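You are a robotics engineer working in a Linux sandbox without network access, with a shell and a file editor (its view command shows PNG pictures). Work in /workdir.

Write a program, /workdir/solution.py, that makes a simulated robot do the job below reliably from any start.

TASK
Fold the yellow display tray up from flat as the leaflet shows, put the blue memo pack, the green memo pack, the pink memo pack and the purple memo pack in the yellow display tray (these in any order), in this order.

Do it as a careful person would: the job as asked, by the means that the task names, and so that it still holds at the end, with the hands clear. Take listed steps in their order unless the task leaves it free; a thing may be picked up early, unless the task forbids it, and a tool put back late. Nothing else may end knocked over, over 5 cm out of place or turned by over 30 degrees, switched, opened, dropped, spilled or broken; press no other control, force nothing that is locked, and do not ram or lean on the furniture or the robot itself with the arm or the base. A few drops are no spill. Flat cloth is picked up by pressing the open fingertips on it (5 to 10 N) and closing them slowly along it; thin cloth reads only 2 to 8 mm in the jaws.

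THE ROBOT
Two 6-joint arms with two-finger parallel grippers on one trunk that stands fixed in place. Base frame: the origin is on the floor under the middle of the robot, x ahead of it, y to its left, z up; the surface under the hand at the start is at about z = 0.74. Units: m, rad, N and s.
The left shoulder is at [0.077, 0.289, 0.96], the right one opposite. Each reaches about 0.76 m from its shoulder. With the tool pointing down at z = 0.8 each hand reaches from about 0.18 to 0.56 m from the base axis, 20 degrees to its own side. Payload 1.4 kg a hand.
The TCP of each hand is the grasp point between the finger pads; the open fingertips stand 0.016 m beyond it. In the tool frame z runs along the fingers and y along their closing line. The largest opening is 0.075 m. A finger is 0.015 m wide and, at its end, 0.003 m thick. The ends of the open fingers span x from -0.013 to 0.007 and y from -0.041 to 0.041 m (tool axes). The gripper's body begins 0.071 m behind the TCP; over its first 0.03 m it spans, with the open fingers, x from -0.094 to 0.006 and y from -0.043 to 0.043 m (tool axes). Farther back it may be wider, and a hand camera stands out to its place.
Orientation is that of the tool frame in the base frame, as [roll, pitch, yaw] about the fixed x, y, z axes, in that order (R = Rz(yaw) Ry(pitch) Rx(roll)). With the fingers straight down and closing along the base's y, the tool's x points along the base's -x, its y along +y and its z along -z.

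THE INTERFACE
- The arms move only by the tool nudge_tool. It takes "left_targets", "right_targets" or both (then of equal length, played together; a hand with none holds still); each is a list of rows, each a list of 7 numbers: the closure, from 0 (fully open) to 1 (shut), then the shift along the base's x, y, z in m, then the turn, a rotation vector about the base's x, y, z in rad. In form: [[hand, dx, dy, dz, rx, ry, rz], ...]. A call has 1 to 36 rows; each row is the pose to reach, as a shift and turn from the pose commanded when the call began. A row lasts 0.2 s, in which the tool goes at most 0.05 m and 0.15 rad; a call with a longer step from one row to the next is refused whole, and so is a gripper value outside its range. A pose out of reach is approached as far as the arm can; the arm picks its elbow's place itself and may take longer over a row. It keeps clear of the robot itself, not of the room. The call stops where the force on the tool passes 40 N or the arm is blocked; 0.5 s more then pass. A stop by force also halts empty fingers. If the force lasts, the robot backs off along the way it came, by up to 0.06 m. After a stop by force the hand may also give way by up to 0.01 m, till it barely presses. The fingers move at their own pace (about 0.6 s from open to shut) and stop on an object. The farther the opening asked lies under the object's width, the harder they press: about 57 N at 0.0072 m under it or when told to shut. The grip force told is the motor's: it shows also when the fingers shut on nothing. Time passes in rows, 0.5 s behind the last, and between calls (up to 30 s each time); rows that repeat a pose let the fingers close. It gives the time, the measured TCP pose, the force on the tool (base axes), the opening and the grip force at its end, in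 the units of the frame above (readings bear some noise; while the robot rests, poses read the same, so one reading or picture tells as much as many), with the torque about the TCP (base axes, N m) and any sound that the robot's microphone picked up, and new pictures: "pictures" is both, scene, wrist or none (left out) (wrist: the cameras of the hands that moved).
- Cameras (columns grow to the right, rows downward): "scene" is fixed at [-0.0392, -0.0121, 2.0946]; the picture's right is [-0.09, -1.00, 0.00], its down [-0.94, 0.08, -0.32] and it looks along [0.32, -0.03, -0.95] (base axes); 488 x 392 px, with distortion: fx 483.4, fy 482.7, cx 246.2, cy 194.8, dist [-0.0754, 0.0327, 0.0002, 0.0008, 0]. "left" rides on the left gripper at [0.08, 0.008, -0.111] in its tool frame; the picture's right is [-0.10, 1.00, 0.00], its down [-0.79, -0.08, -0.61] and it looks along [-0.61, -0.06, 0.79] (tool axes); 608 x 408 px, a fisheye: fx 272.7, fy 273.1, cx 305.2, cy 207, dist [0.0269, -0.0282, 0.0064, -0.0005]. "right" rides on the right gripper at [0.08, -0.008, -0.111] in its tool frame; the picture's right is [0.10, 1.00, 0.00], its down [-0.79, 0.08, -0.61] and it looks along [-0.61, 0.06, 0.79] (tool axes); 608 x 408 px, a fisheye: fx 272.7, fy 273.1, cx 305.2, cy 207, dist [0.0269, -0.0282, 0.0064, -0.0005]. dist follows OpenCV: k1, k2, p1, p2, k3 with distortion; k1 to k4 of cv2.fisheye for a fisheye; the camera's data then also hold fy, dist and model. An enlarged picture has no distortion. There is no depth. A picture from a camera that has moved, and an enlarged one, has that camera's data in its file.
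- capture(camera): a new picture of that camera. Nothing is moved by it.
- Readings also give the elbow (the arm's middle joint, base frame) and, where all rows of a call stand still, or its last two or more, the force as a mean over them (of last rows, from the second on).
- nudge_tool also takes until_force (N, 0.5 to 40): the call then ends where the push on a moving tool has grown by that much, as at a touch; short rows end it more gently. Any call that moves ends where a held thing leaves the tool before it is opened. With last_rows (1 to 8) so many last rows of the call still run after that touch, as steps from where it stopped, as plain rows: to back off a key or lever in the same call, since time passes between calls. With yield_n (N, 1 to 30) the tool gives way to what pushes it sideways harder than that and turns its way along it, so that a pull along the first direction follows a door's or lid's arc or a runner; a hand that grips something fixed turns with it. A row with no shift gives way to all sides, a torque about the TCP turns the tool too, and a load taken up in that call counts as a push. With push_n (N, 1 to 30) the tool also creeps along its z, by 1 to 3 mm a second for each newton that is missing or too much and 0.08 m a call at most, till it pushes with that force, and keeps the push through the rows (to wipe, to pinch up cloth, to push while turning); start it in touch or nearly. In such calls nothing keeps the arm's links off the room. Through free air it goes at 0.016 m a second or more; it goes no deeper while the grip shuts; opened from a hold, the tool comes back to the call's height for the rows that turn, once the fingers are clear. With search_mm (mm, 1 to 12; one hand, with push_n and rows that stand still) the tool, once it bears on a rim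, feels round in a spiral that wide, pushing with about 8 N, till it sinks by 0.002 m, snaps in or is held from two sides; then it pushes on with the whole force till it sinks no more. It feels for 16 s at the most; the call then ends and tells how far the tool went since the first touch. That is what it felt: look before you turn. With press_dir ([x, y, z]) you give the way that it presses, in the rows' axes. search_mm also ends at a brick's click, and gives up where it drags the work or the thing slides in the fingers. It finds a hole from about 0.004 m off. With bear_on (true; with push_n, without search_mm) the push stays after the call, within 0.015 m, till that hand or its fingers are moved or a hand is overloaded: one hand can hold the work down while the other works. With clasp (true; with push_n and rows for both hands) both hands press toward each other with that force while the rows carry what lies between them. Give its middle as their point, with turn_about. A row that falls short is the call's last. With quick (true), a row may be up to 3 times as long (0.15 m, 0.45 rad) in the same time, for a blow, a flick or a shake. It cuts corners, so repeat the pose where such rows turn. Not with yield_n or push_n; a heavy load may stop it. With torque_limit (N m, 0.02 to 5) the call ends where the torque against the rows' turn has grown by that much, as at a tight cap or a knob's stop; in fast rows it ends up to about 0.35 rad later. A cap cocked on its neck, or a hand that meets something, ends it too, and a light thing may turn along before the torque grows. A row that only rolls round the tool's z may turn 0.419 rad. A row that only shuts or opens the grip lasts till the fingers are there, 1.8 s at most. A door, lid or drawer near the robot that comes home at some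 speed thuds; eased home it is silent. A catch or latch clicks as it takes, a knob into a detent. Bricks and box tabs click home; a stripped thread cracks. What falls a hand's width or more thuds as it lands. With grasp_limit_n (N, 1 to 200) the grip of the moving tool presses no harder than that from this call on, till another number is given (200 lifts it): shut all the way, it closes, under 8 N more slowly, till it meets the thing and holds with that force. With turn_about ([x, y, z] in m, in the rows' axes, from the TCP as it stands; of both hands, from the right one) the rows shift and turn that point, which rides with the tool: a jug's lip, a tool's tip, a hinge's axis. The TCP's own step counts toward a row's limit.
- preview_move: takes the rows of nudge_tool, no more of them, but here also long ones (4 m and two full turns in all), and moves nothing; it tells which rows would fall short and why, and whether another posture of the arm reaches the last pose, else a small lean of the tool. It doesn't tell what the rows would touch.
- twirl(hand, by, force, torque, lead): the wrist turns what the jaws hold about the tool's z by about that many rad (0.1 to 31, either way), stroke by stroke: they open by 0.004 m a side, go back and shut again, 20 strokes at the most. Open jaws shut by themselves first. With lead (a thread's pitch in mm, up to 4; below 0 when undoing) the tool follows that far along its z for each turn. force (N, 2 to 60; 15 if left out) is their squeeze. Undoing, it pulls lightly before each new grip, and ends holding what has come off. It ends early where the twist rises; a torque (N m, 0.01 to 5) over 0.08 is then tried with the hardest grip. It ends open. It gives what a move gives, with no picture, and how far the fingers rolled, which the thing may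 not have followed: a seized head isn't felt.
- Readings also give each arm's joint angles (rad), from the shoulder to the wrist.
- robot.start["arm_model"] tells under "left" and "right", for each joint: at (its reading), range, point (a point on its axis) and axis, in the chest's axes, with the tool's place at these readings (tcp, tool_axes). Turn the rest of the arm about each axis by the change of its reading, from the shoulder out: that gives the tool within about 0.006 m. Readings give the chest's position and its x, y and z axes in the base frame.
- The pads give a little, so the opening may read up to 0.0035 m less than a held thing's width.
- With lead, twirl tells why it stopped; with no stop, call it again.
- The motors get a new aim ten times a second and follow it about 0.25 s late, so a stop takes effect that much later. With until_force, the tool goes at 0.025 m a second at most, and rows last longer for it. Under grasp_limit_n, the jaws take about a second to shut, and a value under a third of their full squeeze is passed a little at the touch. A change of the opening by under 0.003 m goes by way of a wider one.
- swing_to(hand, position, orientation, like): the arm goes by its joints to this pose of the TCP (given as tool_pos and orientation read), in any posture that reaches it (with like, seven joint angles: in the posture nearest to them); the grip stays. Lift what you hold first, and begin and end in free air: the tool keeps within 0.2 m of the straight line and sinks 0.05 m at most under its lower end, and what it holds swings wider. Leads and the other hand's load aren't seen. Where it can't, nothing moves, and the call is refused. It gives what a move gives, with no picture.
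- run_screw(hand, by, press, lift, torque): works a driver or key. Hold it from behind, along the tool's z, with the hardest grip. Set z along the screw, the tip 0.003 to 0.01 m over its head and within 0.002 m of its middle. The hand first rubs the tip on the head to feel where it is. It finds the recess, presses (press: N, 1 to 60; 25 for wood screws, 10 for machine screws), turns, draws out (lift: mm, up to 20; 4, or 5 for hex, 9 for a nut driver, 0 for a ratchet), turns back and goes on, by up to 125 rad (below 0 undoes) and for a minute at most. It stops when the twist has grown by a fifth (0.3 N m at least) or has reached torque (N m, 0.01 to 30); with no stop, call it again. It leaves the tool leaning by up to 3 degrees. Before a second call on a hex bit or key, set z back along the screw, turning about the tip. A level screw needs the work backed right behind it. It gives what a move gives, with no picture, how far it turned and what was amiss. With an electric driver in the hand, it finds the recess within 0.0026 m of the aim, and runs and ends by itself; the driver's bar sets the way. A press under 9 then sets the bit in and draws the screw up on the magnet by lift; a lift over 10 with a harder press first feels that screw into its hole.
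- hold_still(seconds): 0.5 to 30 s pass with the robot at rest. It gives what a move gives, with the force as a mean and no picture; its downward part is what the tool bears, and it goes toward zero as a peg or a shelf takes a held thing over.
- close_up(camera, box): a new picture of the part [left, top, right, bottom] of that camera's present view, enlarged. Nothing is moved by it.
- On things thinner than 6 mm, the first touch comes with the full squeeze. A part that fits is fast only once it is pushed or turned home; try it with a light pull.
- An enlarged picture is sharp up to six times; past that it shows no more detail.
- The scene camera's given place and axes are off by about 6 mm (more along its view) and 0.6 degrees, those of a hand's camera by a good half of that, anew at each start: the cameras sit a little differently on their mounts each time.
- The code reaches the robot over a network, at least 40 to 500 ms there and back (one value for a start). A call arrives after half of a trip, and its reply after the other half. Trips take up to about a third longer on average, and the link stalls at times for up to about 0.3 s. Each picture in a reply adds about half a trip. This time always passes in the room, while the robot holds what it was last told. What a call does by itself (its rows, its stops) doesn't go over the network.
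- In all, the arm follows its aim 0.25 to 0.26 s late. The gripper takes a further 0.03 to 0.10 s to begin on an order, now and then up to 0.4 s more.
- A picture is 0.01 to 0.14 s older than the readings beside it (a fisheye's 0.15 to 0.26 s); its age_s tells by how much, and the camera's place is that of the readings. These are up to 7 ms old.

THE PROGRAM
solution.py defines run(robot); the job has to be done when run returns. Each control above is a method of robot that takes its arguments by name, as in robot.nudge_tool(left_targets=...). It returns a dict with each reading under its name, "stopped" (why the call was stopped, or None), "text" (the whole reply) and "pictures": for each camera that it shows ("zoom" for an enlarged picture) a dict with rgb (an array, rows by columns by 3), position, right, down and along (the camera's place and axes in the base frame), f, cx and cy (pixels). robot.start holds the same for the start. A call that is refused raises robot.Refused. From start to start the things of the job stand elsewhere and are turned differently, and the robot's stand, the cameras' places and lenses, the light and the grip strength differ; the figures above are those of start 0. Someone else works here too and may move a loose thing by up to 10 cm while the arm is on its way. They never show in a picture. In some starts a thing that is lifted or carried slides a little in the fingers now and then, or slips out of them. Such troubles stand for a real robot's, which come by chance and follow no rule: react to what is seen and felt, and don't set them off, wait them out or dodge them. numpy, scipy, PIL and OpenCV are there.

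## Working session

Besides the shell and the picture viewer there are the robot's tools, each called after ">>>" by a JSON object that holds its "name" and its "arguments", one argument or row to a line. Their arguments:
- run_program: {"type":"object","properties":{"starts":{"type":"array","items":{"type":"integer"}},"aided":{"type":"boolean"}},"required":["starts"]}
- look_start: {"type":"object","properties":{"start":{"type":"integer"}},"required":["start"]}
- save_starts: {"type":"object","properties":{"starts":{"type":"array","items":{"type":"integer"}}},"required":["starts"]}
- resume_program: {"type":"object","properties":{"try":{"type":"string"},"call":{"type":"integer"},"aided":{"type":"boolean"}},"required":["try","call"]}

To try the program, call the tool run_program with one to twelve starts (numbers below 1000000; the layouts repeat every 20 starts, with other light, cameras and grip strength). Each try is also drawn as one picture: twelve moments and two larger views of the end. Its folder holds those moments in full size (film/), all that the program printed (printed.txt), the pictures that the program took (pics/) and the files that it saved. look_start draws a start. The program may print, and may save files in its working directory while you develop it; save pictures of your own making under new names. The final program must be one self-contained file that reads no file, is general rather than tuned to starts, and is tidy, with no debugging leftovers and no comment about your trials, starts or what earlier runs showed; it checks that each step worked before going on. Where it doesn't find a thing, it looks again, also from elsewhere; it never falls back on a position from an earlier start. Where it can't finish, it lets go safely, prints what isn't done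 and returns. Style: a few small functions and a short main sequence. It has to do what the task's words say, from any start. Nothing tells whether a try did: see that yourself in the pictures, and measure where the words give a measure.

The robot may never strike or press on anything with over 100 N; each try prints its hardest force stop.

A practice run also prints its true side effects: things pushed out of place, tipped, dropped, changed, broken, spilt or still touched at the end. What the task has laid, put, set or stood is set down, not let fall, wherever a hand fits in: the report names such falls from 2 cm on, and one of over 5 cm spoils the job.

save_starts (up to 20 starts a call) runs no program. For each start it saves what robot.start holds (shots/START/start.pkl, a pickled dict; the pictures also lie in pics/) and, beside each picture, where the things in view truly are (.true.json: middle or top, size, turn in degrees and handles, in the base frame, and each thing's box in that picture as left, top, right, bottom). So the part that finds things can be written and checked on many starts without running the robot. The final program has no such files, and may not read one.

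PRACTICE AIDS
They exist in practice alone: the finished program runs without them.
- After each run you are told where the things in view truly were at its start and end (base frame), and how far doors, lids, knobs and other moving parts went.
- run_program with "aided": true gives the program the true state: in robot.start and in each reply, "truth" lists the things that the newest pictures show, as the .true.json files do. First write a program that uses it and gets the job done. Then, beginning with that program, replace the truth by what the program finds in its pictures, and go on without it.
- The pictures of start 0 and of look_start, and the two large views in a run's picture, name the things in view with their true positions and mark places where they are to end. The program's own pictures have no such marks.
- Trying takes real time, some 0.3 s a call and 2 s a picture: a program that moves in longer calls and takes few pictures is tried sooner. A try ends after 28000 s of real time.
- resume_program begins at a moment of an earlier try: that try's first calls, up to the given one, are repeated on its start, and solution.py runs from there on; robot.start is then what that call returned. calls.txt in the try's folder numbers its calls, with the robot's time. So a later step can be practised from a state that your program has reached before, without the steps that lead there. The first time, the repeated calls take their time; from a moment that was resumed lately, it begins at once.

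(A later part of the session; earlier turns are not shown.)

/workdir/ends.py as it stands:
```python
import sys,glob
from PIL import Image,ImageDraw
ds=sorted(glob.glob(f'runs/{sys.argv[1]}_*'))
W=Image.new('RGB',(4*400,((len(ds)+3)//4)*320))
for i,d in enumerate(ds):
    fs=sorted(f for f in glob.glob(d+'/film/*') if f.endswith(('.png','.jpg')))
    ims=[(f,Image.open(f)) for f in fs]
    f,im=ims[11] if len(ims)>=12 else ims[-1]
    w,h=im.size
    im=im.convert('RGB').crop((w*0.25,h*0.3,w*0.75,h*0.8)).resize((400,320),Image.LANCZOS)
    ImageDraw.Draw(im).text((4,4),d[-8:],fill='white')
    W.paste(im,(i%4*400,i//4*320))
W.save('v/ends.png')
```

View /workdir/v/ends.png

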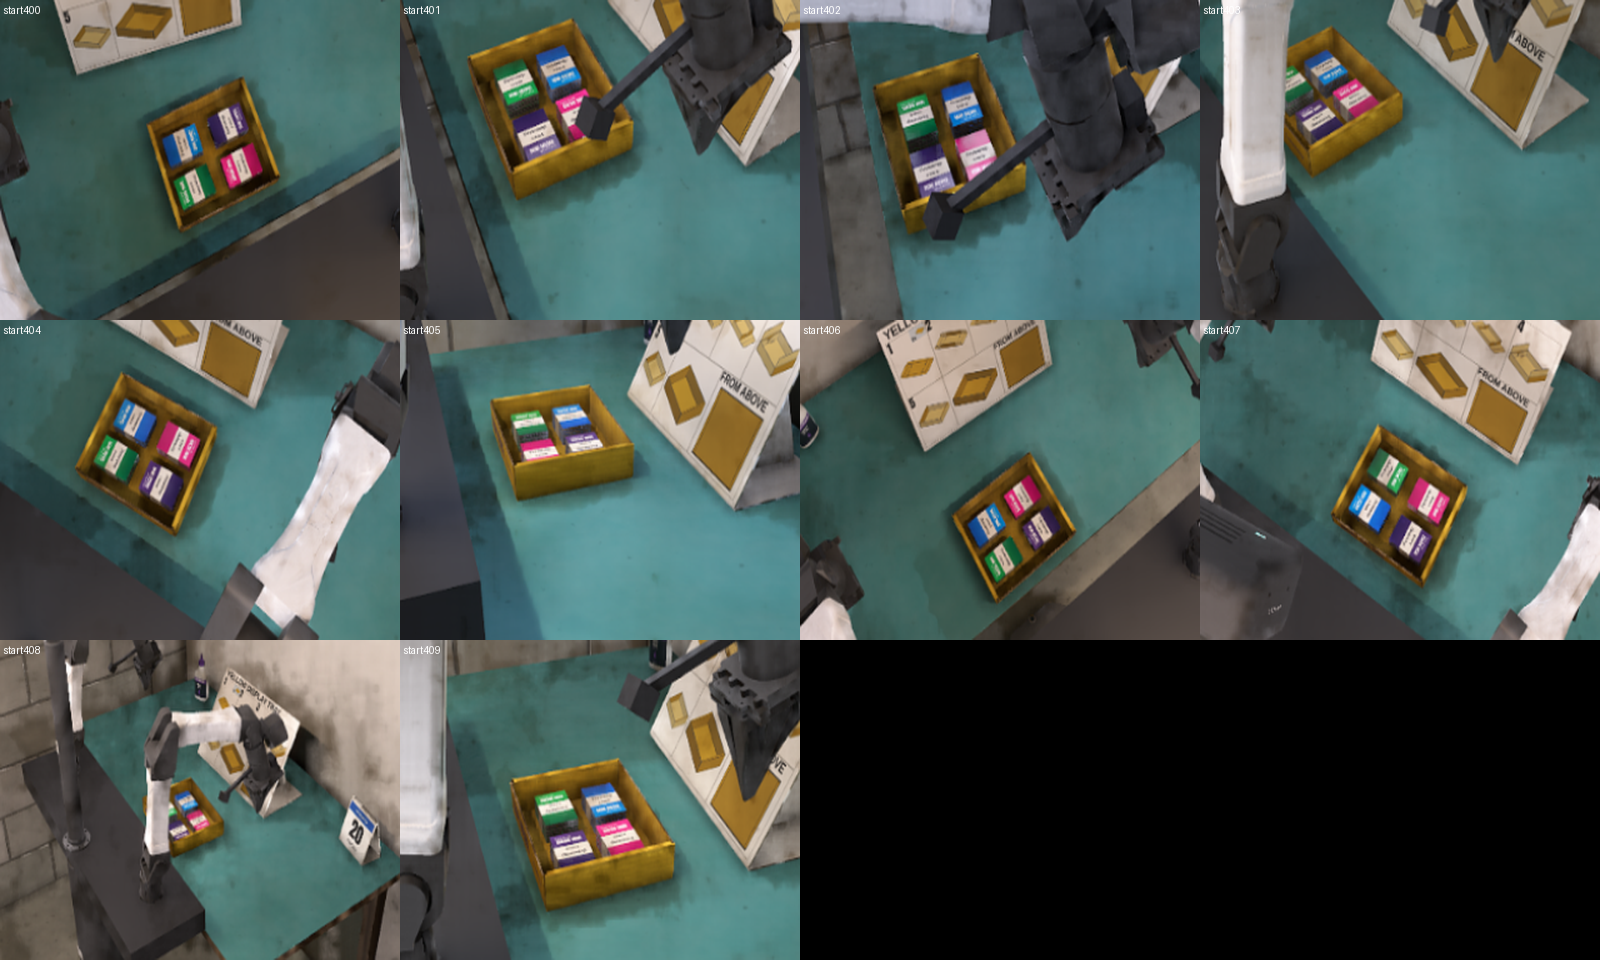

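>>> {"name": "run_program", "arguments": {
  "starts": [410,411,412,413,414,415,416,417,418,419]
}}

```text
start 410: the program ran to its end; ended at 1025 s after 397 calls; force stops 0; side effects: none; picture: runs/081_start410/film.png
truly, at the start (base frame, m): yellow display tray middle [0.407, -0.028, 0.741], turned -75.0 degrees; blue memo pack middle [0.265, 0.334, 0.754], turned 126.0 degrees; yellow display tray inside top [0.411, -0.027, 0.743], turned -75.0 degrees; green memo pack middle [0.515, 0.284, 0.754], turned 143.0 degrees; pink memo pack middle [0.274, -0.313, 0.754], turned -170.0 degrees; purple memo pack middle [0.532, -0.32, 0.754], turned -156.0 degrees; yellow display tray right front ear middle [0.331, -0.214, 0.741], turned to 0.0 degrees (shut 90.0, open 0.0); yellow display tray right outer wall middle [0.444, -0.166, 0.741], turned to 0.0 degrees (shut 90.0, open 0.0); yellow display tray right wall top middle [0.451, -0.192, 0.741], turned to 0.0 degrees (shut 90.0, open 0.0); yellow display tray right inner wall middle [0.458, -0.218, 0.741], turned to 0.0 degrees (shut 90.0, open 0.0); yellow display tray left outer wall middle [0.371, 0.109, 0.741], turned to 0.0 degrees (shut 90.0, open 0.0); yellow display tray left wall top middle [0.364, 0.136, 0.741], turned to 0.0 degrees (shut 90.0, open 0.0); yellow display tray left front ear middle [0.249, 0.095, 0.741], turned to 0.0 degrees (shut 90.0, open 0.0); yellow display tray left inner wall middle [0.357, 0.162, 0.741], turned to 0.0 degrees (shut 90.0, open 0.0); yellow display tray front wall middle [0.288, -0.06, 0.741], turned to 0.0 degrees (shut 90.0, open 0.0); yellow display tray left back ear middle [0.484, 0.158, 0.741], turned to 0.0 degrees (shut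 90.0, open 0.0)
truly, at the end (base frame, m): yellow display tray middle [0.374, 0.011, 0.741], turned -91.0 degrees; blue memo pack middle [0.336, 0.066, 0.757], turned -1.0 degrees; yellow display tray inside top [0.378, 0.011, 0.743], turned -91.0 degrees; green memo pack middle [0.418, 0.066, 0.757], turned -2.0 degrees; pink memo pack middle [0.413, -0.045, 0.757], turned 0.0 degrees; purple memo pack middle [0.333, -0.046, 0.757], turned -1.0 degrees; yellow display tray left wall top middle [0.375, 0.126, 0.789], turned to 92.3 degrees (shut 90.0, open 0.0); yellow display tray left outer wall middle [0.375, 0.129, 0.766], turned to 89.4 degrees (shut 90.0, open 0.0); yellow display tray right wall top middle [0.372, -0.105, 0.79], turned to 87.8 degrees (shut 90.0, open 0.0); yellow display tray left back ear middle [0.43, 0.125, 0.765], turned to 89.7 degrees (shut 90.0, open 0.0); yellow display tray left inner wall middle [0.375, 0.122, 0.766], turned to 86.9 degrees (shut 90.0, open 0.0); yellow display tray left front ear middle [0.319, 0.126, 0.767], turned to 89.7 degrees (shut 90.0, open 0.0); yellow display tray right outer wall middle [0.372, -0.108, 0.766], turned to 89.4 degrees (shut 90.0, open 0.0); yellow display tray right back ear middle [0.427, -0.105, 0.765], turned to 89.7 degrees (shut 90.0, open 0.0); yellow display tray right inner wall middle [0.372, -0.101, 0.766], turned to 91.4 degrees (shut 90.0, open 0.0); yellow display tray right front ear middle [0.316, -0.104, 0.767], turned to 89.7 degrees (shut 90.0, open 0.0)
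truly, parts that move: yellow display tray right front ear turns from 90 (shut) to 0 (open) degrees: 0 at the start, -3.7 to 144.7 on the way, 89.7 at the end; yellow display tray right outer wall turns from 90 (shut) to 0 (open) degrees: 0 at the start, 0 to 91.2 on the way, 89.4 at the end; yellow display tray right wall top turns from 90 (shut) to 0 (open) degrees: 0 at the start, -0.3 to 99 on the way, 87.8 at the end; yellow display tray right inner wall turns from 90 (shut) to 0 (open) degrees: 0 at the start, 0 to 109.2 on the way, 91.4 at the end; yellow display tray left outer wall turns from 90 (shut) to 0 (open) degrees: 0 at the start, 0 to 91.1 on the way, 89.4 at the end; yellow display tray left wall top turns from 90 (shut) to 0 (open) degrees: 0 at the start, -0.2 to 99.1 on the way, 92.3 at the end; yellow display tray left front ear turns from 90 (shut) to 0 (open) degrees: 0 at the start, -3.7 to 140.1 on the way, 89.7 at the end; yellow display tray left inner wall turns from 90 (shut) to 0 (open) degrees: 0 at the start, 0 to 109.7 on the way, 86.9 at the end

start 411: the program ran to its end; ended at 941 s after 366 calls; force stops 3, the hardest at 40 N; side effects: none; picture: runs/081_start411/film.png
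truly, at the start (base frame, m): yellow display tray middle [0.387, 0.013, 0.741], turned -63.0 degrees; blue memo pack middle [0.356, 0.348, 0.754], turned 82.0 degrees; yellow display tray inside top [0.39, 0.015, 0.743], turned -63.0 degrees; green memo pack middle [0.521, 0.359, 0.754], turned -152.0 degrees; pink memo pack middle [0.29, -0.354, 0.754], turned -46.0 degrees; purple memo pack middle [0.443, -0.425, 0.754], turned -104.0 degrees; yellow display tray left outer wall middle [0.323, 0.141, 0.741], turned to 0.0 degrees (shut 90.0, open 0.0); yellow display tray left wall top middle [0.311, 0.165, 0.741], turned to 0.0 degrees (shut 90.0, open 0.0); yellow display tray right front ear middle [0.349, -0.184, 0.741], turned to 0.0 degrees (shut 90.0, open 0.0); yellow display tray left inner wall middle [0.299, 0.189, 0.741], turned to 0.0 degrees (shut 90.0, open 0.0); yellow display tray front wall middle [0.276, -0.042, 0.741], turned to 0.0 degrees (shut 90.0, open 0.0); yellow display tray left front ear middle [0.206, 0.102, 0.741], turned to 0.0 degrees (shut 90.0, open 0.0); yellow display tray left back ear middle [0.424, 0.211, 0.741], turned to 0.0 degrees (shut 90.0, open 0.0); yellow display tray right outer wall middle [0.45, -0.114, 0.741], turned to 0.0 degrees (shut 90.0, open 0.0); yellow display tray right wall top middle [0.463, -0.139, 0.741], turned to 0.0 degrees (shut 90.0, open 0.0); yellow display tray right inner wall middle [0.475, -0.163, 0.741], turned to 0.0 degrees (shut 90.0, open 0.0)
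truly, at the end (base frame, m): yellow display tray middle [0.361, 0.004, 0.741], turned -92.0 degrees; blue memo pack middle [0.402, 0.06, 0.757], turned -3.0 degrees; yellow display tray inside top [0.365, 0.003, 0.743], turned -92.0 degrees; green memo pack middle [0.323, 0.061, 0.757], turned 178.0 degrees; pink memo pack middle [0.319, -0.042, 0.757], turned -1.0 degrees; purple memo pack middle [0.398, -0.05, 0.757], turned -1.0 degrees; yellow display tray left wall top middle [0.364, 0.119, 0.789], turned to 94.6 degrees (shut 90.0, open 0.0); yellow display tray left outer wall middle [0.364, 0.122, 0.766], turned to 89.4 degrees (shut 90.0, open 0.0); yellow display tray left back ear middle [0.419, 0.117, 0.765], turned to 89.7 degrees (shut 90.0, open 0.0); yellow display tray left inner wall middle [0.364, 0.115, 0.765], turned to 84.5 degrees (shut 90.0, open 0.0); yellow display tray right wall top middle [0.358, -0.112, 0.789], turned to 92.5 degrees (shut 90.0, open 0.0); yellow display tray left front ear middle [0.309, 0.12, 0.767], turned to 89.7 degrees (shut 90.0, open 0.0); yellow display tray right back ear middle [0.412, -0.113, 0.765], turned to 89.7 degrees (shut 90.0, open 0.0); yellow display tray right outer wall middle [0.358, -0.115, 0.766], turned to 89.4 degrees (shut 90.0, open 0.0); yellow display tray right inner wall middle [0.358, -0.108, 0.766], turned to 86.7 degrees (shut 90.0, open 0.0); yellow display tray right front ear middle [0.302, -0.11, 0.767], turned to 89.7 degrees (shut 90.0, open 0.0)
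truly, parts that move: yellow display tray left outer wall turns from 90 (shut) to 0 (open) degrees: 0 at the start, 0 to 90.8 on the way, 89.4 at the end; yellow display tray left wall top turns from 90 (shut) to 0 (open) degrees: 0 at the start, -0.2 to 99.3 on the way, 94.6 at the end; yellow display tray right front ear turns from 90 (shut) to 0 (open) degrees: 0 at the start, -10 to 154.9 on the way, 89.7 at the end; yellow display tray left inner wall turns from 90 (shut) to 0 (open) degrees: 0 at the start, 0 to 110.3 on the way, 84.5 at the end; yellow display tray front wall turns from 90 (shut) to 0 (open) degrees: 0 at the start, 0 to 135.6 on the way, 86 at the end; yellow display tray left front ear turns from 90 (shut) to 0 (open) degrees: 0 at the start, -10 to 148.4 on the way, 89.7 at the end; yellow display tray left back ear turns from 90 (shut) to 0 (open) degrees: 0 at the start, -0.1 to 148 on the way, 89.7 at the end; yellow display tray right outer wall turns from 90 (shut) to 0 (open) degrees: 0 at the start, -1.9 to 90.9 on the way, 89.4 at the end

start 412: the program ran to its end; ended at 1052 s after 382 calls; force stops 1, the hardest at 40 N; side effects: none; picture: runs/081_start412/film.png
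truly, at the start (base frame, m): yellow display tray middle [0.377, -0.125, 0.741], turned 91.0 degrees; blue memo pack middle [0.451, 0.154, 0.754], turned 177.0 degrees; yellow display tray inside top [0.373, -0.125, 0.743], turned 91.0 degrees; green memo pack middle [0.287, 0.349, 0.754], turned 168.0 degrees; pink memo pack middle [0.269, -0.498, 0.754], turned -90.0 degrees; purple memo pack middle [0.417, -0.501, 0.754], turned -149.0 degrees; yellow display tray left back ear middle [0.259, -0.287, 0.741], turned to 0.0 degrees (shut 90.0, open 0.0); yellow display tray left outer wall middle [0.381, -0.267, 0.741], turned to 0.0 degrees (shut 90.0, open 0.0); yellow display tray left wall top middle [0.381, -0.294, 0.741], turned to 0.0 degrees (shut 90.0, open 0.0); yellow display tray left inner wall middle [0.382, -0.321, 0.741], turned to 0.0 degrees (shut 90.0, open 0.0); yellow display tray back wall middle [0.254, -0.127, 0.741], turned to 0.0 degrees (shut 90.0, open 0.0); yellow display tray left front ear middle [0.503, -0.281, 0.741], turned to 0.0 degrees (shut 90.0, open 0.0); yellow display tray front wall middle [0.5, -0.122, 0.741], turned to 0.0 degrees (shut 90.0, open 0.0); yellow display tray right outer wall middle [0.374, 0.018, 0.741], turned to 0.0 degrees (shut 90.0, open 0.0); yellow display tray right back ear middle [0.252, 0.032, 0.741], turned to 0.0 degrees (shut 90.0, open 0.0); yellow display tray right wall top middle [0.373, 0.045, 0.741], turned to 0.0 degrees (shut 90.0, open 0.0)
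truly, at the end (base frame, m): yellow display tray middle [0.386, 0.003, 0.741], turned 88.0 degrees; blue memo pack middle [0.429, 0.054, 0.757], turned 178.0 degrees; yellow display tray inside top [0.382, 0.003, 0.743], turned 88.0 degrees; green memo pack middle [0.348, 0.061, 0.757], turned -3.0 degrees; pink memo pack middle [0.342, -0.053, 0.757], turned -2.0 degrees; purple memo pack middle [0.427, -0.052, 0.757], turned -2.0 degrees; yellow display tray right wall top middle [0.389, 0.118, 0.789], turned to 94.7 degrees (shut 90.0, open 0.0); yellow display tray left wall top middle [0.382, -0.112, 0.789], turned to 94.9 degrees (shut 90.0, open 0.0); yellow display tray right outer wall middle [0.389, 0.121, 0.766], turned to 89.4 degrees (shut 90.0, open 0.0); yellow display tray right front ear middle [0.444, 0.116, 0.765], turned to 89.7 degrees (shut 90.0, open 0.0); yellow display tray right inner wall middle [0.389, 0.114, 0.765], turned to 84.5 degrees (shut 90.0, open 0.0); yellow display tray left outer wall middle [0.382, -0.116, 0.766], turned to 89.4 degrees (shut 90.0, open 0.0); yellow display tray left front ear middle [0.437, -0.114, 0.765], turned to 89.7 degrees (shut 90.0, open 0.0); yellow display tray right back ear middle [0.333, 0.12, 0.767], turned to 89.7 degrees (shut 90.0, open 0.0); yellow display tray left inner wall middle [0.383, -0.108, 0.765], turned to 84.3 degrees (shut 90.0, open 0.0); yellow display tray left back ear middle [0.327, -0.111, 0.767], turned to 89.7 degrees (shut 90.0, open 0.0)
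truly, parts that move: yellow display tray left back ear turns from 90 (shut) to 0 (open) degrees: 0 at the start, -5.8 to 147.4 on the way, 89.7 at the end; yellow display tray left outer wall turns from 90 (shut) to 0 (open) degrees: 0 at the start, -1.6 to 91.3 on the way, 89.4 at the end; yellow display tray left wall top turns from 90 (shut) to 0 (open) degrees: 0 at the start, -0.4 to 99.9 on the way, 94.9 at the end; yellow display tray left inner wall turns from 90 (shut) to 0 (open) degrees: 0 at the start, 0 to 109.1 on the way, 84.3 at the end; yellow display tray back wall turns from 90 (shut) to 0 (open) degrees: 0 at the start, 0 to 135.5 on the way, 86.1 at the end; yellow display tray left front ear turns from 90 (shut) to 0 (open) degrees: 0 at the start, -1.6 to 160.1 on the way, 89.7 at the end; yellow display tray front wall turns from 90 (shut) to 0 (open) degrees: 0 at the start, 0 to 95.9 on the way, 88.9 at the end; yellow display tray right outer wall turns from 90 (shut) to 0 (open) degrees: 0 at the start, 0 to 90.9 on the way, 89.4 at the end

start 413: the program ran to its end; ended at 943 s after 379 calls; force stops 1, the hardest at 40 N; side effects: none; picture: runs/081_start413/film.png
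truly, at the start (base frame, m): yellow display tray middle [0.34, -0.095, 0.741], turned -93.0 degrees; blue memo pack middle [0.216, 0.253, 0.754], turned -63.0 degrees; yellow display tray inside top [0.344, -0.095, 0.743], turned -93.0 degrees; green memo pack middle [0.412, 0.216, 0.754], turned 27.0 degrees; pink memo pack middle [0.252, -0.363, 0.754], turned 63.0 degrees; purple memo pack middle [0.506, -0.39, 0.754], turned 173.0 degrees; yellow display tray left wall top middle [0.349, 0.075, 0.741], turned to 0.0 degrees (shut 90.0, open 0.0); yellow display tray left inner wall middle [0.351, 0.101, 0.741], turned to 0.0 degrees (shut 90.0, open 0.0); yellow display tray left outer wall middle [0.348, 0.047, 0.741], turned to 0.0 degrees (shut 90.0, open 0.0); yellow display tray left front ear middle [0.227, 0.071, 0.741], turned to 0.0 degrees (shut 90.0, open 0.0); yellow display tray right inner wall middle [0.33, -0.292, 0.741], turned to 0.0 degrees (shut 90.0, open 0.0); yellow display tray right wall top middle [0.331, -0.265, 0.741], turned to 0.0 degrees (shut 90.0, open 0.0); yellow display tray left back ear middle [0.47, 0.058, 0.741], turned to 0.0 degrees (shut 90.0, open 0.0); yellow display tray right outer wall middle [0.333, -0.237, 0.741], turned to 0.0 degrees (shut 90.0, open 0.0); yellow display tray right back ear middle [0.453, -0.261, 0.741], turned to 0.0 degrees (shut 90.0, open 0.0); yellow display tray right front ear middle [0.21, -0.248, 0.741], turned to 0.0 degrees (shut 90.0, open 0.0)
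truly, at the end (base frame, m): yellow display tray middle [0.345, 0.002, 0.741], turned -89.0 degrees; blue memo pack middle [0.385, 0.058, 0.757], turned -180.0 degrees; yellow display tray inside top [0.349, 0.002, 0.743], turned -89.0 degrees; green memo pack middle [0.305, 0.058, 0.757], turned 0.0 degrees; pink memo pack middle [0.383, -0.053, 0.757], turned -179.0 degrees; purple memo pack middle [0.305, -0.049, 0.757], turned -179.0 degrees; yellow display tray left wall top middle [0.344, 0.117, 0.789], turned to 94.7 degrees (shut 90.0, open 0.0); yellow display tray right wall top middle [0.347, -0.113, 0.789], turned to 94.8 degrees (shut 90.0, open 0.0); yellow display tray left back ear middle [0.399, 0.118, 0.766], turned to 89.7 degrees (shut 90.0, open 0.0); yellow display tray left outer wall middle [0.344, 0.121, 0.766], turned to 89.4 degrees (shut 90.0, open 0.0); yellow display tray left inner wall middle [0.344, 0.113, 0.765], turned to 84.4 degrees (shut 90.0, open 0.0); yellow display tray right back ear middle [0.402, -0.112, 0.766], turned to 89.7 degrees (shut 90.0, open 0.0); yellow display tray right outer wall middle [0.347, -0.116, 0.766], turned to 89.4 degrees (shut 90.0, open 0.0); yellow display tray left front ear middle [0.288, 0.116, 0.767], turned to 89.7 degrees (shut 90.0, open 0.0); yellow display tray right inner wall middle [0.347, -0.109, 0.765], turned to 84.3 degrees (shut 90.0, open 0.0); yellow display tray right front ear middle [0.291, -0.114, 0.767], turned to 89.7 degrees (shut 90.0, open 0.0)
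truly, parts that move: yellow display tray left wall top turns from 90 (shut) to 0 (open) degrees: 0 at the start, -0.1 to 99.7 on the way, 94.7 at the end; yellow display tray left inner wall turns from 90 (shut) to 0 (open) degrees: 0 at the start, 0 to 109.6 on the way, 84.4 at the end; yellow display tray left outer wall turns from 90 (shut) to 0 (open) degrees: 0 at the start, 0 to 91.7 on the way, 89.4 at the end; yellow display tray left front ear turns from 90 (shut) to 0 (open) degrees: 0 at the start, -7.1 to 148.1 on the way, 89.7 at the end; yellow display tray right inner wall turns from 90 (shut) to 0 (open) degrees: 0 at the start, 0 to 111.3 on the way, 84.3 at the end; yellow display tray right wall top turns from 90 (shut) to 0 (open) degrees: 0 at the start, -0.3 to 99 on the way, 94.8 at the end; yellow display tray left back ear turns from 90 (shut) to 0 (open) degrees: 0 at the start, 0 to 159.3 on the way, 89.7 at the end; yellow display tray right outer wall turns from 90 (shut) to 0 (open) degrees: 0 at the start, 0 to 91.2 on the way, 89.4 at the end

start 414: the program ran to its end; ended at 912 s after 365 calls; force stops 0; side effects: none; picture: runs/081_start414/film.png
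truly, at the start (base frame, m): yellow display tray middle [0.366, -0.047, 0.741], turned -86.0 degrees; blue memo pack middle [0.229, 0.263, 0.754], turned 170.0 degrees; yellow display tray inside top [0.37, -0.046, 0.743], turned -86.0 degrees; green memo pack middle [0.359, 0.269, 0.754], turned -1.0 degrees; pink memo pack middle [0.38, -0.482, 0.754], turned -112.0 degrees; purple memo pack middle [0.214, -0.38, 0.754], turned 129.0 degrees; yellow display tray right wall top middle [0.377, -0.216, 0.741], turned to 0.0 degrees (shut 90.0, open 0.0); yellow display tray right outer wall middle [0.375, -0.189, 0.741], turned to 0.0 degrees (shut 90.0, open 0.0); yellow display tray right inner wall middle [0.379, -0.243, 0.741], turned to 0.0 degrees (shut 90.0, open 0.0); yellow display tray right front ear middle [0.255, -0.214, 0.741], turned to 0.0 degrees (shut 90.0, open 0.0); yellow display tray left front ear middle [0.233, 0.105, 0.741], turned to 0.0 degrees (shut 90.0, open 0.0); yellow display tray front wall middle [0.243, -0.055, 0.741], turned to 0.0 degrees (shut 90.0, open 0.0); yellow display tray left outer wall middle [0.356, 0.096, 0.741], turned to 0.0 degrees (shut 90.0, open 0.0); yellow display tray left wall top middle [0.354, 0.123, 0.741], turned to 0.0 degrees (shut 90.0, open 0.0); yellow display tray left inner wall middle [0.352, 0.15, 0.741], turned to 0.0 degrees (shut 90.0, open 0.0); yellow display tray right back ear middle [0.498, -0.198, 0.741], turned to 0.0 degrees (shut 90.0, open 0.0)
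truly, at the end (base frame, m): yellow display tray middle [0.356, 0.009, 0.741], turned -88.0 degrees; blue memo pack middle [0.395, 0.069, 0.757], turned 2.0 degrees; yellow display tray inside top [0.36, 0.009, 0.743], turned -88.0 degrees; green memo pack middle [0.313, 0.063, 0.757], turned -179.0 degrees; pink memo pack middle [0.395, -0.044, 0.757], turned 2.0 degrees; purple memo pack middle [0.317, -0.046, 0.757], turned -177.0 degrees; yellow display tray left wall top middle [0.352, 0.124, 0.789], turned to 94.7 degrees (shut 90.0, open 0.0); yellow display tray right wall top middle [0.36, -0.106, 0.789], turned to 94.9 degrees (shut 90.0, open 0.0); yellow display tray left back ear middle [0.407, 0.126, 0.766], turned to 89.7 degrees (shut 90.0, open 0.0); yellow display tray left outer wall middle [0.352, 0.127, 0.766], turned to 89.4 degrees (shut 90.0, open 0.0); yellow display tray left inner wall middle [0.352, 0.12, 0.765], turned to 84.4 degrees (shut 90.0, open 0.0); yellow display tray right outer wall middle [0.361, -0.11, 0.766], turned to 89.4 degrees (shut 90.0, open 0.0); yellow display tray left front ear middle [0.296, 0.122, 0.767], turned to 89.7 degrees (shut 90.0, open 0.0); yellow display tray right back ear middle [0.415, -0.104, 0.766], turned to 89.7 degrees (shut 90.0, open 0.0); yellow display tray right inner wall middle [0.36, -0.103, 0.765], turned to 84.3 degrees (shut 90.0, open 0.0); yellow display tray right front ear middle [0.305, -0.108, 0.767], turned to 89.7 degrees (shut 90.0, open 0.0)
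truly, parts that move: yellow display tray right wall top turns from 90 (shut) to 0 (open) degrees: 0 at the start, -0.3 to 99.1 on the way, 94.9 at the end; yellow display tray right outer wall turns from 90 (shut) to 0 (open) degrees: 0 at the start, 0 to 91.7 on the way, 89.4 at the end; yellow display tray right inner wall turns from 90 (shut) to 0 (open) degrees: 0 at the start, 0 to 109.5 on the way, 84.3 at the end; yellow display tray right front ear turns from 90 (shut) to 0 (open) degrees: 0 at the start, -10 to 148.1 on the way, 89.7 at the end; yellow display tray left front ear turns from 90 (shut) to 0 (open) degrees: 0 at the start, -10 to 145.7 on the way, 89.7 at the end; yellow display tray front wall turns from 90 (shut) to 0 (open) degrees: 0 at the start, 0 to 135.4 on the way, 86 at the end; yellow display tray left outer wall turns from 90 (shut) to 0 (open) degrees: 0 at the start, 0 to 92.2 on the way, 89.4 at the end; yellow display tray left wall top turns from 90 (shut) to 0 (open) degrees: 0 at the start, -0.2 to 99.7 on the way, 94.7 at the end

start 415: the program ran to its end; ended at 1018 s after 418 calls; force stops 3, the hardest at 40 N; side effects: none; picture: runs/081_start415/film.png
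truly, at the start (base frame, m): yellow display tray middle [0.367, 0.119, 0.741], turned -106.0 degrees; blue memo pack middle [0.305, 0.437, 0.754], turned 66.0 degrees; yellow display tray inside top [0.371, 0.118, 0.743], turned -106.0 degrees; green memo pack middle [0.454, 0.394, 0.754], turned 63.0 degrees; pink memo pack middle [0.25, -0.261, 0.754], turned 97.0 degrees; purple memo pack middle [0.524, -0.211, 0.754], turned 27.0 degrees; yellow display tray right wall top middle [0.319, -0.044, 0.741], turned to 0.0 degrees (shut 90.0, open 0.0); yellow display tray right outer wall middle [0.327, -0.017, 0.741], turned to 0.0 degrees (shut 90.0, open 0.0); yellow display tray right inner wall middle [0.311, -0.069, 0.741], turned to 0.0 degrees (shut 90.0, open 0.0); yellow display tray right front ear middle [0.205, 0.0, 0.741], turned to 0.0 degrees (shut 90.0, open 0.0); yellow display tray left front ear middle [0.295, 0.307, 0.741], turned to 0.0 degrees (shut 90.0, open 0.0); yellow display tray left outer wall middle [0.407, 0.256, 0.741], turned to 0.0 degrees (shut 90.0, open 0.0); yellow display tray left wall top middle [0.414, 0.283, 0.741], turned to 0.0 degrees (shut 90.0, open 0.0); yellow display tray front wall middle [0.248, 0.154, 0.741], turned to 0.0 degrees (shut 90.0, open 0.0); yellow display tray left inner wall middle [0.422, 0.308, 0.741], turned to 0.0 degrees (shut 90.0, open 0.0); yellow display tray right back ear middle [0.439, -0.068, 0.741], turned to 0.0 degrees (shut 90.0, open 0.0)
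truly, at the end (base frame, m): yellow display tray middle [0.356, 0.01, 0.741], turned -91.0 degrees; blue memo pack middle [0.399, 0.066, 0.757], turned 0.0 degrees; yellow display tray inside top [0.36, 0.01, 0.743], turned -91.0 degrees; green memo pack middle [0.318, 0.069, 0.757], turned 1.0 degrees; pink memo pack middle [0.394, -0.042, 0.757], turned 179.0 degrees; purple memo pack middle [0.313, -0.044, 0.757], turned 180.0 degrees; yellow display tray left wall top middle [0.357, 0.125, 0.789], turned to 94.6 degrees (shut 90.0, open 0.0); yellow display tray left outer wall middle [0.357, 0.128, 0.766], turned to 89.4 degrees (shut 90.0, open 0.0); yellow display tray left back ear middle [0.412, 0.124, 0.766], turned to 89.7 degrees (shut 90.0, open 0.0); yellow display tray right wall top middle [0.354, -0.105, 0.789], turned to 94.8 degrees (shut 90.0, open 0.0); yellow display tray left inner wall middle [0.357, 0.121, 0.765], turned to 84.5 degrees (shut 90.0, open 0.0); yellow display tray left front ear middle [0.302, 0.126, 0.767], turned to 89.7 degrees (shut 90.0, open 0.0); yellow display tray right back ear middle [0.409, -0.106, 0.766], turned to 89.7 degrees (shut 90.0, open 0.0); yellow display tray right outer wall middle [0.354, -0.109, 0.766], turned to 89.4 degrees (shut 90.0, open 0.0); yellow display tray right inner wall middle [0.354, -0.102, 0.765], turned to 84.3 degrees (shut 90.0, open 0.0); yellow display tray right front ear middle [0.298, -0.105, 0.767], turned to 89.7 degrees (shut 90.0, open 0.0)
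truly, parts that move: yellow display tray right wall top turns from 90 (shut) to 0 (open) degrees: 0 at the start, -0.3 to 98.9 on the way, 94.8 at the end; yellow display tray right outer wall turns from 90 (shut) to 0 (open) degrees: 0 at the start, -1.2 to 91 on the way, 89.4 at the end; yellow display tray right inner wall turns from 90 (shut) to 0 (open) degrees: 0 at the start, 0 to 110.2 on the way, 84.3 at the end; yellow display tray right front ear turns from 90 (shut) to 0 (open) degrees: 0 at the start, -3.6 to 152.4 on the way, 89.7 at the end; yellow display tray left front ear turns from 90 (shut) to 0 (open) degrees: 0 at the start, -3.6 to 140.8 on the way, 89.7 at the end; yellow display tray left outer wall turns from 90 (shut) to 0 (open) degrees: 0 at the start, -0.1 to 90.7 on the way, 89.4 at the end; yellow display tray left wall top turns from 90 (shut) to 0 (open) degrees: 0 at the start, -0.3 to 99.7 on the way, 94.6 at the end; yellow display tray front wall turns from 90 (shut) to 0 (open) degrees: 0 at the start, 0 to 134.4 on the way, 86 at the end

start 416: the program ran to its end; ended at 987 s after 366 calls; force stops 3, the hardest at 40 N; side effects: none; picture: runs/081_start416/film.png
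truly, at the start (base frame, m): yellow display tray middle [0.447, 0.046, 0.741], turned -110.0 degrees; blue memo pack middle [0.389, 0.402, 0.754], turned 148.0 degrees; yellow display tray inside top [0.451, 0.045, 0.743], turned -110.0 degrees; green memo pack middle [0.572, 0.364, 0.754], turned 176.0 degrees; pink memo pack middle [0.42, -0.288, 0.754], turned 175.0 degrees; purple memo pack middle [0.597, -0.352, 0.754], turned 61.0 degrees; yellow display tray right front ear middle [0.278, -0.063, 0.741], turned to 0.0 degrees (shut 90.0, open 0.0); yellow display tray right wall top middle [0.389, -0.113, 0.741], turned to 0.0 degrees (shut 90.0, open 0.0); yellow display tray right outer wall middle [0.398, -0.088, 0.741], turned to 0.0 degrees (shut 90.0, open 0.0); yellow display tray left front ear middle [0.387, 0.238, 0.741], turned to 0.0 degrees (shut 90.0, open 0.0); yellow display tray front wall middle [0.331, 0.088, 0.741], turned to 0.0 degrees (shut 90.0, open 0.0); yellow display tray right inner wall middle [0.38, -0.139, 0.741], turned to 0.0 degrees (shut 90.0, open 0.0); yellow display tray left outer wall middle [0.495, 0.181, 0.741], turned to 0.0 degrees (shut 90.0, open 0.0); yellow display tray left wall top middle [0.505, 0.206, 0.741], turned to 0.0 degrees (shut 90.0, open 0.0); yellow display tray left inner wall middle [0.514, 0.232, 0.741], turned to 0.0 degrees (shut 90.0, open 0.0); yellow display tray right back ear middle [0.507, -0.145, 0.741], turned to 0.0 degrees (shut 90.0, open 0.0)
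truly, at the end (base frame, m): yellow display tray middle [0.374, 0.001, 0.741], turned -91.0 degrees; blue memo pack middle [0.417, 0.055, 0.757], turned -1.0 degrees; yellow display tray inside top [0.378, 0.001, 0.743], turned -91.0 degrees; green memo pack middle [0.336, 0.055, 0.757], turned -1.0 degrees; pink memo pack middle [0.416, -0.048, 0.757], turned 180.0 degrees; purple memo pack middle [0.335, -0.052, 0.757], turned 179.0 degrees; yellow display tray left wall top middle [0.376, 0.116, 0.79], turned to 89.4 degrees (shut 90.0, open 0.0); yellow display tray left outer wall middle [0.376, 0.119, 0.766], turned to 89.4 degrees (shut 90.0, open 0.0); yellow display tray right wall top middle [0.372, -0.115, 0.789], turned to 93.4 degrees (shut 90.0, open 0.0); yellow display tray left back ear middle [0.431, 0.115, 0.765], turned to 89.7 degrees (shut 90.0, open 0.0); yellow display tray left inner wall middle [0.376, 0.112, 0.766], turned to 89.8 degrees (shut 90.0, open 0.0); yellow display tray left front ear middle [0.321, 0.117, 0.767], turned to 89.7 degrees (shut 90.0, open 0.0); yellow display tray right outer wall middle [0.372, -0.118, 0.766], turned to 89.4 degrees (shut 90.0, open 0.0); yellow display tray right back ear middle [0.426, -0.116, 0.765], turned to 89.7 degrees (shut 90.0, open 0.0); yellow display tray right inner wall middle [0.372, -0.111, 0.766], turned to 85.8 degrees (shut 90.0, open 0.0); yellow display tray right front ear middle [0.316, -0.113, 0.767], turned to 89.7 degrees (shut 90.0, open 0.0)
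truly, parts that move: yellow display tray right front ear turns from 90 (shut) to 0 (open) degrees: 0 at the start, -5.9 to 147.5 on the way, 89.7 at the end; yellow display tray right wall top turns from 90 (shut) to 0 (open) degrees: 0 at the start, -0.3 to 99.1 on the way, 93.4 at the end; yellow display tray right outer wall turns from 90 (shut) to 0 (open) degrees: 0 at the start, -1.5 to 91.2 on the way, 89.4 at the end; yellow display tray left front ear turns from 90 (shut) to 0 (open) degrees: 0 at the start, -5.9 to 145.1 on the way, 89.7 at the end; yellow display tray front wall turns from 90 (shut) to 0 (open) degrees: 0 at the start, 0 to 133.5 on the way, 86.1 at the end; yellow display tray right inner wall turns from 90 (shut) to 0 (open) degrees: 0 at the start, 0 to 109 on the way, 85.8 at the end; yellow display tray left outer wall turns from 90 (shut) to 0 (open) degrees: 0 at the start, 0 to 91.1 on the way, 89.4 at the end; yellow display tray left wall top turns from 90 (shut) to 0 (open) degrees: 0 at the start, -0.3 to 99.9 on the way, 89.4 at the end

start 417: the program ran to its end; ended at 1003 s after 398 calls; force stops 2, the hardest at 40 N; side effects: none; picture: runs/081_start417/film.png
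truly, at the start (base frame, m): yellow display tray middle [0.307, -0.121, 0.741], turned -109.0 degrees; blue memo pack middle [0.265, 0.215, 0.754], turned 46.0 degrees; yellow display tray inside top [0.311, -0.122, 0.743], turned -109.0 degrees; green memo pack middle [0.364, 0.192, 0.754], turned 175.0 degrees; pink memo pack middle [0.236, -0.524, 0.754], turned 124.0 degrees; purple memo pack middle [0.466, -0.488, 0.754], turned -78.0 degrees; yellow display tray right wall top middle [0.252, -0.282, 0.741], turned to 0.0 degrees (shut 90.0, open 0.0); yellow display tray right inner wall middle [0.243, -0.307, 0.741], turned to 0.0 degrees (shut 90.0, open 0.0); yellow display tray right outer wall middle [0.261, -0.256, 0.741], turned to 0.0 degrees (shut 90.0, open 0.0); yellow display tray right back ear middle [0.37, -0.312, 0.741], turned to 0.0 degrees (shut 90.0, open 0.0); yellow display tray left outer wall middle [0.354, 0.014, 0.741], turned to 0.0 degrees (shut 90.0, open 0.0); yellow display tray front wall middle [0.191, -0.081, 0.741], turned to 0.0 degrees (shut 90.0, open 0.0); yellow display tray left front ear middle [0.244, 0.07, 0.741], turned to 0.0 degrees (shut 90.0, open 0.0); yellow display tray left wall top middle [0.363, 0.039, 0.741], turned to 0.0 degrees (shut 90.0, open 0.0); yellow display tray left inner wall middle [0.371, 0.065, 0.741], turned to 0.0 degrees (shut 90.0, open 0.0); yellow display tray right front ear middle [0.14, -0.232, 0.741], turned to 0.0 degrees (shut 90.0, open 0.0)
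truly, at the end (base frame, m): yellow display tray middle [0.347, 0.002, 0.741], turned -90.0 degrees; blue memo pack middle [0.388, 0.055, 0.757], turned 0.0 degrees; yellow display tray inside top [0.351, 0.002, 0.743], turned -90.0 degrees; green memo pack middle [0.306, 0.056, 0.757], turned -1.0 degrees; pink memo pack middle [0.39, -0.052, 0.757], turned -179.0 degrees; purple memo pack middle [0.311, -0.051, 0.757], turned 0.0 degrees; yellow display tray left wall top middle [0.346, 0.118, 0.789], turned to 94.6 degrees (shut 90.0, open 0.0); yellow display tray left back ear middle [0.401, 0.118, 0.766], turned to 89.7 degrees (shut 90.0, open 0.0); yellow display tray left outer wall middle [0.346, 0.121, 0.766], turned to 89.4 degrees (shut 90.0, open 0.0); yellow display tray left inner wall middle [0.346, 0.114, 0.765], turned to 84.5 degrees (shut 90.0, open 0.0); yellow display tray right wall top middle [0.347, -0.113, 0.79], turned to 86.1 degrees (shut 90.0, open 0.0); yellow display tray left front ear middle [0.29, 0.117, 0.767], turned to 89.7 degrees (shut 90.0, open 0.0); yellow display tray right back ear middle [0.402, -0.112, 0.766], turned to 89.7 degrees (shut 90.0, open 0.0); yellow display tray right outer wall middle [0.347, -0.116, 0.766], turned to 89.4 degrees (shut 90.0, open 0.0); yellow display tray right inner wall middle [0.347, -0.109, 0.766], turned to 93.0 degrees (shut 90.0, open 0.0); yellow display tray right front ear middle [0.291, -0.113, 0.767], turned to 89.7 degrees (shut 90.0, open 0.0)
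truly, parts that move: yellow display tray right wall top turns from 90 (shut) to 0 (open) degrees: 0 at the start, -0.4 to 99.1 on the way, 86.1 at the end; yellow display tray right inner wall turns from 90 (shut) to 0 (open) degrees: 0 at the start, 0 to 110.2 on the way, 93 at the end; yellow display tray right outer wall turns from 90 (shut) to 0 (open) degrees: 0 at the start, -0.1 to 91.3 on the way, 89.4 at the end; yellow display tray right back ear turns from 90 (shut) to 0 (open) degrees: 0 at the start, -2 to 156.2 on the way, 89.7 at the end; yellow display tray left outer wall turns from 90 (shut) to 0 (open) degrees: 0 at the start, 0 to 91.1 on the way, 89.4 at the end; yellow display tray front wall turns from 90 (shut) to 0 (open) degrees: 0 at the start, 0 to 135.8 on the way, 86.1 at the end; yellow display tray left front ear turns from 90 (shut) to 0 (open) degrees: 0 at the start, -8 to 150.3 on the way, 89.7 at the end; yellow display tray left wall top turns from 90 (shut) to 0 (open) degrees: 0 at the start, -0.2 to 99.5 on the way, 94.6 at the end

start 418: the program ran to its end; ended at 1049 s after 381 calls; force stops 0; side effects: none; picture: runs/081_start418/film.png
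truly, at the start (base frame, m): yellow display tray middle [0.474, -0.104, 0.741], turned -62.0 degrees; blue memo pack middle [0.419, 0.277, 0.754], turned -22.0 degrees; yellow display tray inside top [0.477, -0.102, 0.743], turned -62.0 degrees; green memo pack middle [0.674, 0.278, 0.754], turned 83.0 degrees; pink memo pack middle [0.432, -0.41, 0.754], turned -162.0 degrees; purple memo pack middle [0.586, -0.464, 0.754], turned -151.0 degrees; yellow display tray left front ear middle [0.292, -0.018, 0.741], turned to 0.0 degrees (shut 90.0, open 0.0); yellow display tray left inner wall middle [0.383, 0.071, 0.741], turned to 0.0 degrees (shut 90.0, open 0.0); yellow display tray left wall top middle [0.395, 0.047, 0.741], turned to 0.0 degrees (shut 90.0, open 0.0); yellow display tray front wall middle [0.364, -0.161, 0.741], turned to 0.0 degrees (shut 90.0, open 0.0); yellow display tray left outer wall middle [0.408, 0.023, 0.741], turned to 0.0 degrees (shut 90.0, open 0.0); yellow display tray right front ear middle [0.44, -0.302, 0.741], turned to 0.0 degrees (shut 90.0, open 0.0); yellow display tray left back ear middle [0.508, 0.094, 0.741], turned to 0.0 degrees (shut 90.0, open 0.0); yellow display tray right outer wall middle [0.539, -0.23, 0.741], turned to 0.0 degrees (shut 90.0, open 0.0); yellow display tray right wall top middle [0.552, -0.254, 0.741], turned to 0.0 degrees (shut 90.0, open 0.0); yellow display tray right inner wall middle [0.564, -0.278, 0.741], turned to 0.0 degrees (shut 90.0, open 0.0)
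truly, at the end (base frame, m): yellow display tray middle [0.376, -0.001, 0.741], turned -91.0 degrees; blue memo pack middle [0.42, 0.053, 0.757], turned 179.0 degrees; yellow display tray inside top [0.38, -0.001, 0.743], turned -91.0 degrees; green memo pack middle [0.338, 0.059, 0.757], turned -1.0 degrees; pink memo pack middle [0.413, -0.053, 0.757], turned -2.0 degrees; purple memo pack middle [0.328, -0.057, 0.757], turned -1.0 degrees; yellow display tray left wall top middle [0.378, 0.115, 0.789], turned to 94.6 degrees (shut 90.0, open 0.0); yellow display tray right wall top middle [0.373, -0.116, 0.789], turned to 94.9 degrees (shut 90.0, open 0.0); yellow display tray left outer wall middle [0.378, 0.118, 0.766], turned to 89.4 degrees (shut 90.0, open 0.0); yellow display tray left back ear middle [0.433, 0.113, 0.765], turned to 89.7 degrees (shut 90.0, open 0.0); yellow display tray left inner wall middle [0.378, 0.111, 0.765], turned to 84.6 degrees (shut 90.0, open 0.0); yellow display tray left front ear middle [0.323, 0.116, 0.767], turned to 89.7 degrees (shut 90.0, open 0.0); yellow display tray right outer wall middle [0.373, -0.119, 0.766], turned to 89.4 degrees (shut 90.0, open 0.0); yellow display tray right back ear middle [0.428, -0.117, 0.765], turned to 89.7 degrees (shut 90.0, open 0.0); yellow display tray right inner wall middle [0.373, -0.112, 0.765], turned to 84.2 degrees (shut 90.0, open 0.0); yellow display tray right front ear middle [0.317, -0.114, 0.767], turned to 89.7 degrees (shut 90.0, open 0.0)
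truly, parts that move: yellow display tray left front ear turns from 90 (shut) to 0 (open) degrees: 0 at the start, -10.2 to 142.1 on the way, 89.7 at the end; yellow display tray left inner wall turns from 90 (shut) to 0 (open) degrees: 0 at the start, 0 to 109.9 on the way, 84.6 at the end; yellow display tray left wall top turns from 90 (shut) to 0 (open) degrees: 0 at the start, -0.1 to 100.1 on the way, 94.6 at the end; yellow display tray front wall turns from 90 (shut) to 0 (open) degrees: 0 at the start, 0 to 135.6 on the way, 86.1 at the end; yellow display tray left outer wall turns from 90 (shut) to 0 (open) degrees: 0 at the start, 0 to 90.8 on the way, 89.4 at the end; yellow display tray right front ear turns from 90 (shut) to 0 (open) degrees: 0 at the start, -10.2 to 149.5 on the way, 89.7 at the end; yellow display tray left back ear turns from 90 (shut) to 0 (open) degrees: 0 at the start, 0 to 154.5 on the way, 89.7 at the end; yellow display tray right outer wall turns from 90 (shut) to 0 (open) degrees: 0 at the start, -0.8 to 91.7 on the way, 89.4 at the end

start 419: the program ran to its end; ended at 949 s after 349 calls; force stops 1, the hardest at 40 N; side effects: none; picture: runs/081_start419/film.png
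truly, at the start (base frame, m): yellow display tray middle [0.382, -0.085, 0.741], turned -86.0 degrees; blue memo pack middle [0.282, 0.224, 0.754], turned 19.0 degrees; yellow display tray inside top [0.386, -0.085, 0.743], turned -86.0 degrees; green memo pack middle [0.382, 0.372, 0.754], turned 137.0 degrees; pink memo pack middle [0.294, -0.392, 0.754], turned -37.0 degrees; purple memo pack middle [0.451, -0.398, 0.754], turned 109.0 degrees; yellow display tray left front ear middle [0.249, 0.066, 0.741], turned to 0.0 degrees (shut 90.0, open 0.0); yellow display tray right wall top middle [0.394, -0.255, 0.741], turned to 0.0 degrees (shut 90.0, open 0.0); yellow display tray right inner wall middle [0.396, -0.282, 0.741], turned to 0.0 degrees (shut 90.0, open 0.0); yellow display tray right outer wall middle [0.392, -0.227, 0.741], turned to 0.0 degrees (shut 90.0, open 0.0); yellow display tray left outer wall middle [0.372, 0.057, 0.741], turned to 0.0 degrees (shut 90.0, open 0.0); yellow display tray left wall top middle [0.37, 0.084, 0.741], turned to 0.0 degrees (shut 90.0, open 0.0); yellow display tray left inner wall middle [0.368, 0.111, 0.741], turned to 0.0 degrees (shut 90.0, open 0.0); yellow display tray right front ear middle [0.272, -0.253, 0.741], turned to 0.0 degrees (shut 90.0, open 0.0); yellow display tray front wall middle [0.259, -0.094, 0.741], turned to 0.0 degrees (shut 90.0, open 0.0); yellow display tray right back ear middle [0.515, -0.236, 0.741], turned to 0.0 degrees (shut 90.0, open 0.0)
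truly, at the end (base frame, m): yellow display tray middle [0.371, 0.004, 0.741], turned -89.0 degrees; blue memo pack middle [0.407, 0.054, 0.757], turned 1.0 degrees; yellow display tray inside top [0.375, 0.004, 0.743], turned -89.0 degrees; green memo pack middle [0.329, 0.06, 0.757], turned 2.0 degrees; pink memo pack middle [0.331, -0.047, 0.757], turned 1.0 degrees; purple memo pack middle [0.411, -0.049, 0.757], turned -179.0 degrees; yellow display tray left wall top middle [0.368, 0.119, 0.789], turned to 94.5 degrees (shut 90.0, open 0.0); yellow display tray right wall top middle [0.374, -0.111, 0.789], turned to 94.9 degrees (shut 90.0, open 0.0); yellow display tray left back ear middle [0.424, 0.12, 0.767], turned to 89.7 degrees (shut 90.0, open 0.0); yellow display tray left outer wall middle [0.368, 0.122, 0.766], turned to 89.4 degrees (shut 90.0, open 0.0); yellow display tray left inner wall middle [0.368, 0.115, 0.765], turned to 84.6 degrees (shut 90.0, open 0.0); yellow display tray right outer wall middle [0.374, -0.115, 0.766], turned to 89.4 degrees (shut 90.0, open 0.0); yellow display tray right back ear middle [0.43, -0.11, 0.767], turned to 89.7 degrees (shut 90.0, open 0.0); yellow display tray left front ear middle [0.313, 0.117, 0.767], turned to 89.7 degrees (shut 90.0, open 0.0); yellow display tray right inner wall middle [0.374, -0.108, 0.765], turned to 84.3 degrees (shut 90.0, open 0.0); yellow display tray right front ear middle [0.319, -0.113, 0.767], turned to 89.7 degrees (shut 90.0, open 0.0)
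truly, parts that move: yellow display tray left front ear turns from 90 (shut) to 0 (open) degrees: 0 at the start, -7.8 to 155.1 on the way, 89.7 at the end; yellow display tray right wall top turns from 90 (shut) to 0 (open) degrees: 0 at the start, -0.4 to 98.9 on the way, 94.9 at the end; yellow display tray right inner wall turns from 90 (shut) to 0 (open) degrees: 0 at the start, 0 to 109.7 on the way, 84.3 at the end; yellow display tray right outer wall turns from 90 (shut) to 0 (open) degrees: 0 at the start, -2.1 to 91.6 on the way, 89.4 at the end; yellow display tray left outer wall turns from 90 (shut) to 0 (open) degrees: 0 at the start, 0 to 91 on the way, 89.4 at the end; yellow display tray left wall top turns from 90 (shut) to 0 (open) degrees: 0 at the start, -0.2 to 99.6 on the way, 94.5 at the end; yellow display tray left inner wall turns from 90 (shut) to 0 (open) degrees: 0 at the start, 0 to 109.4 on the way, 84.6 at the end; yellow display tray right front ear turns from 90 (shut) to 0 (open) degrees: 0 at the start, -7.8 to 144.5 on the way, 89.7 at the end
```

```bash
cd /workdir && cat runs/081_start4*/printed.txt; python3 ends.py 081; cmp solution.py old/solution080.py && cmp solution.py runs/081_start419/solution.py && echo same; grep -n "truth\|open(\|pickle\|import" solution.py
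```

```text
same
6:import re
7:from collections import namedtuple
8:from contextlib import suppress
10:import cv2
11:import numpy as np
12:from scipy.ndimage import map_coordinates
13:from scipy.spatial.transform import Rotation
```

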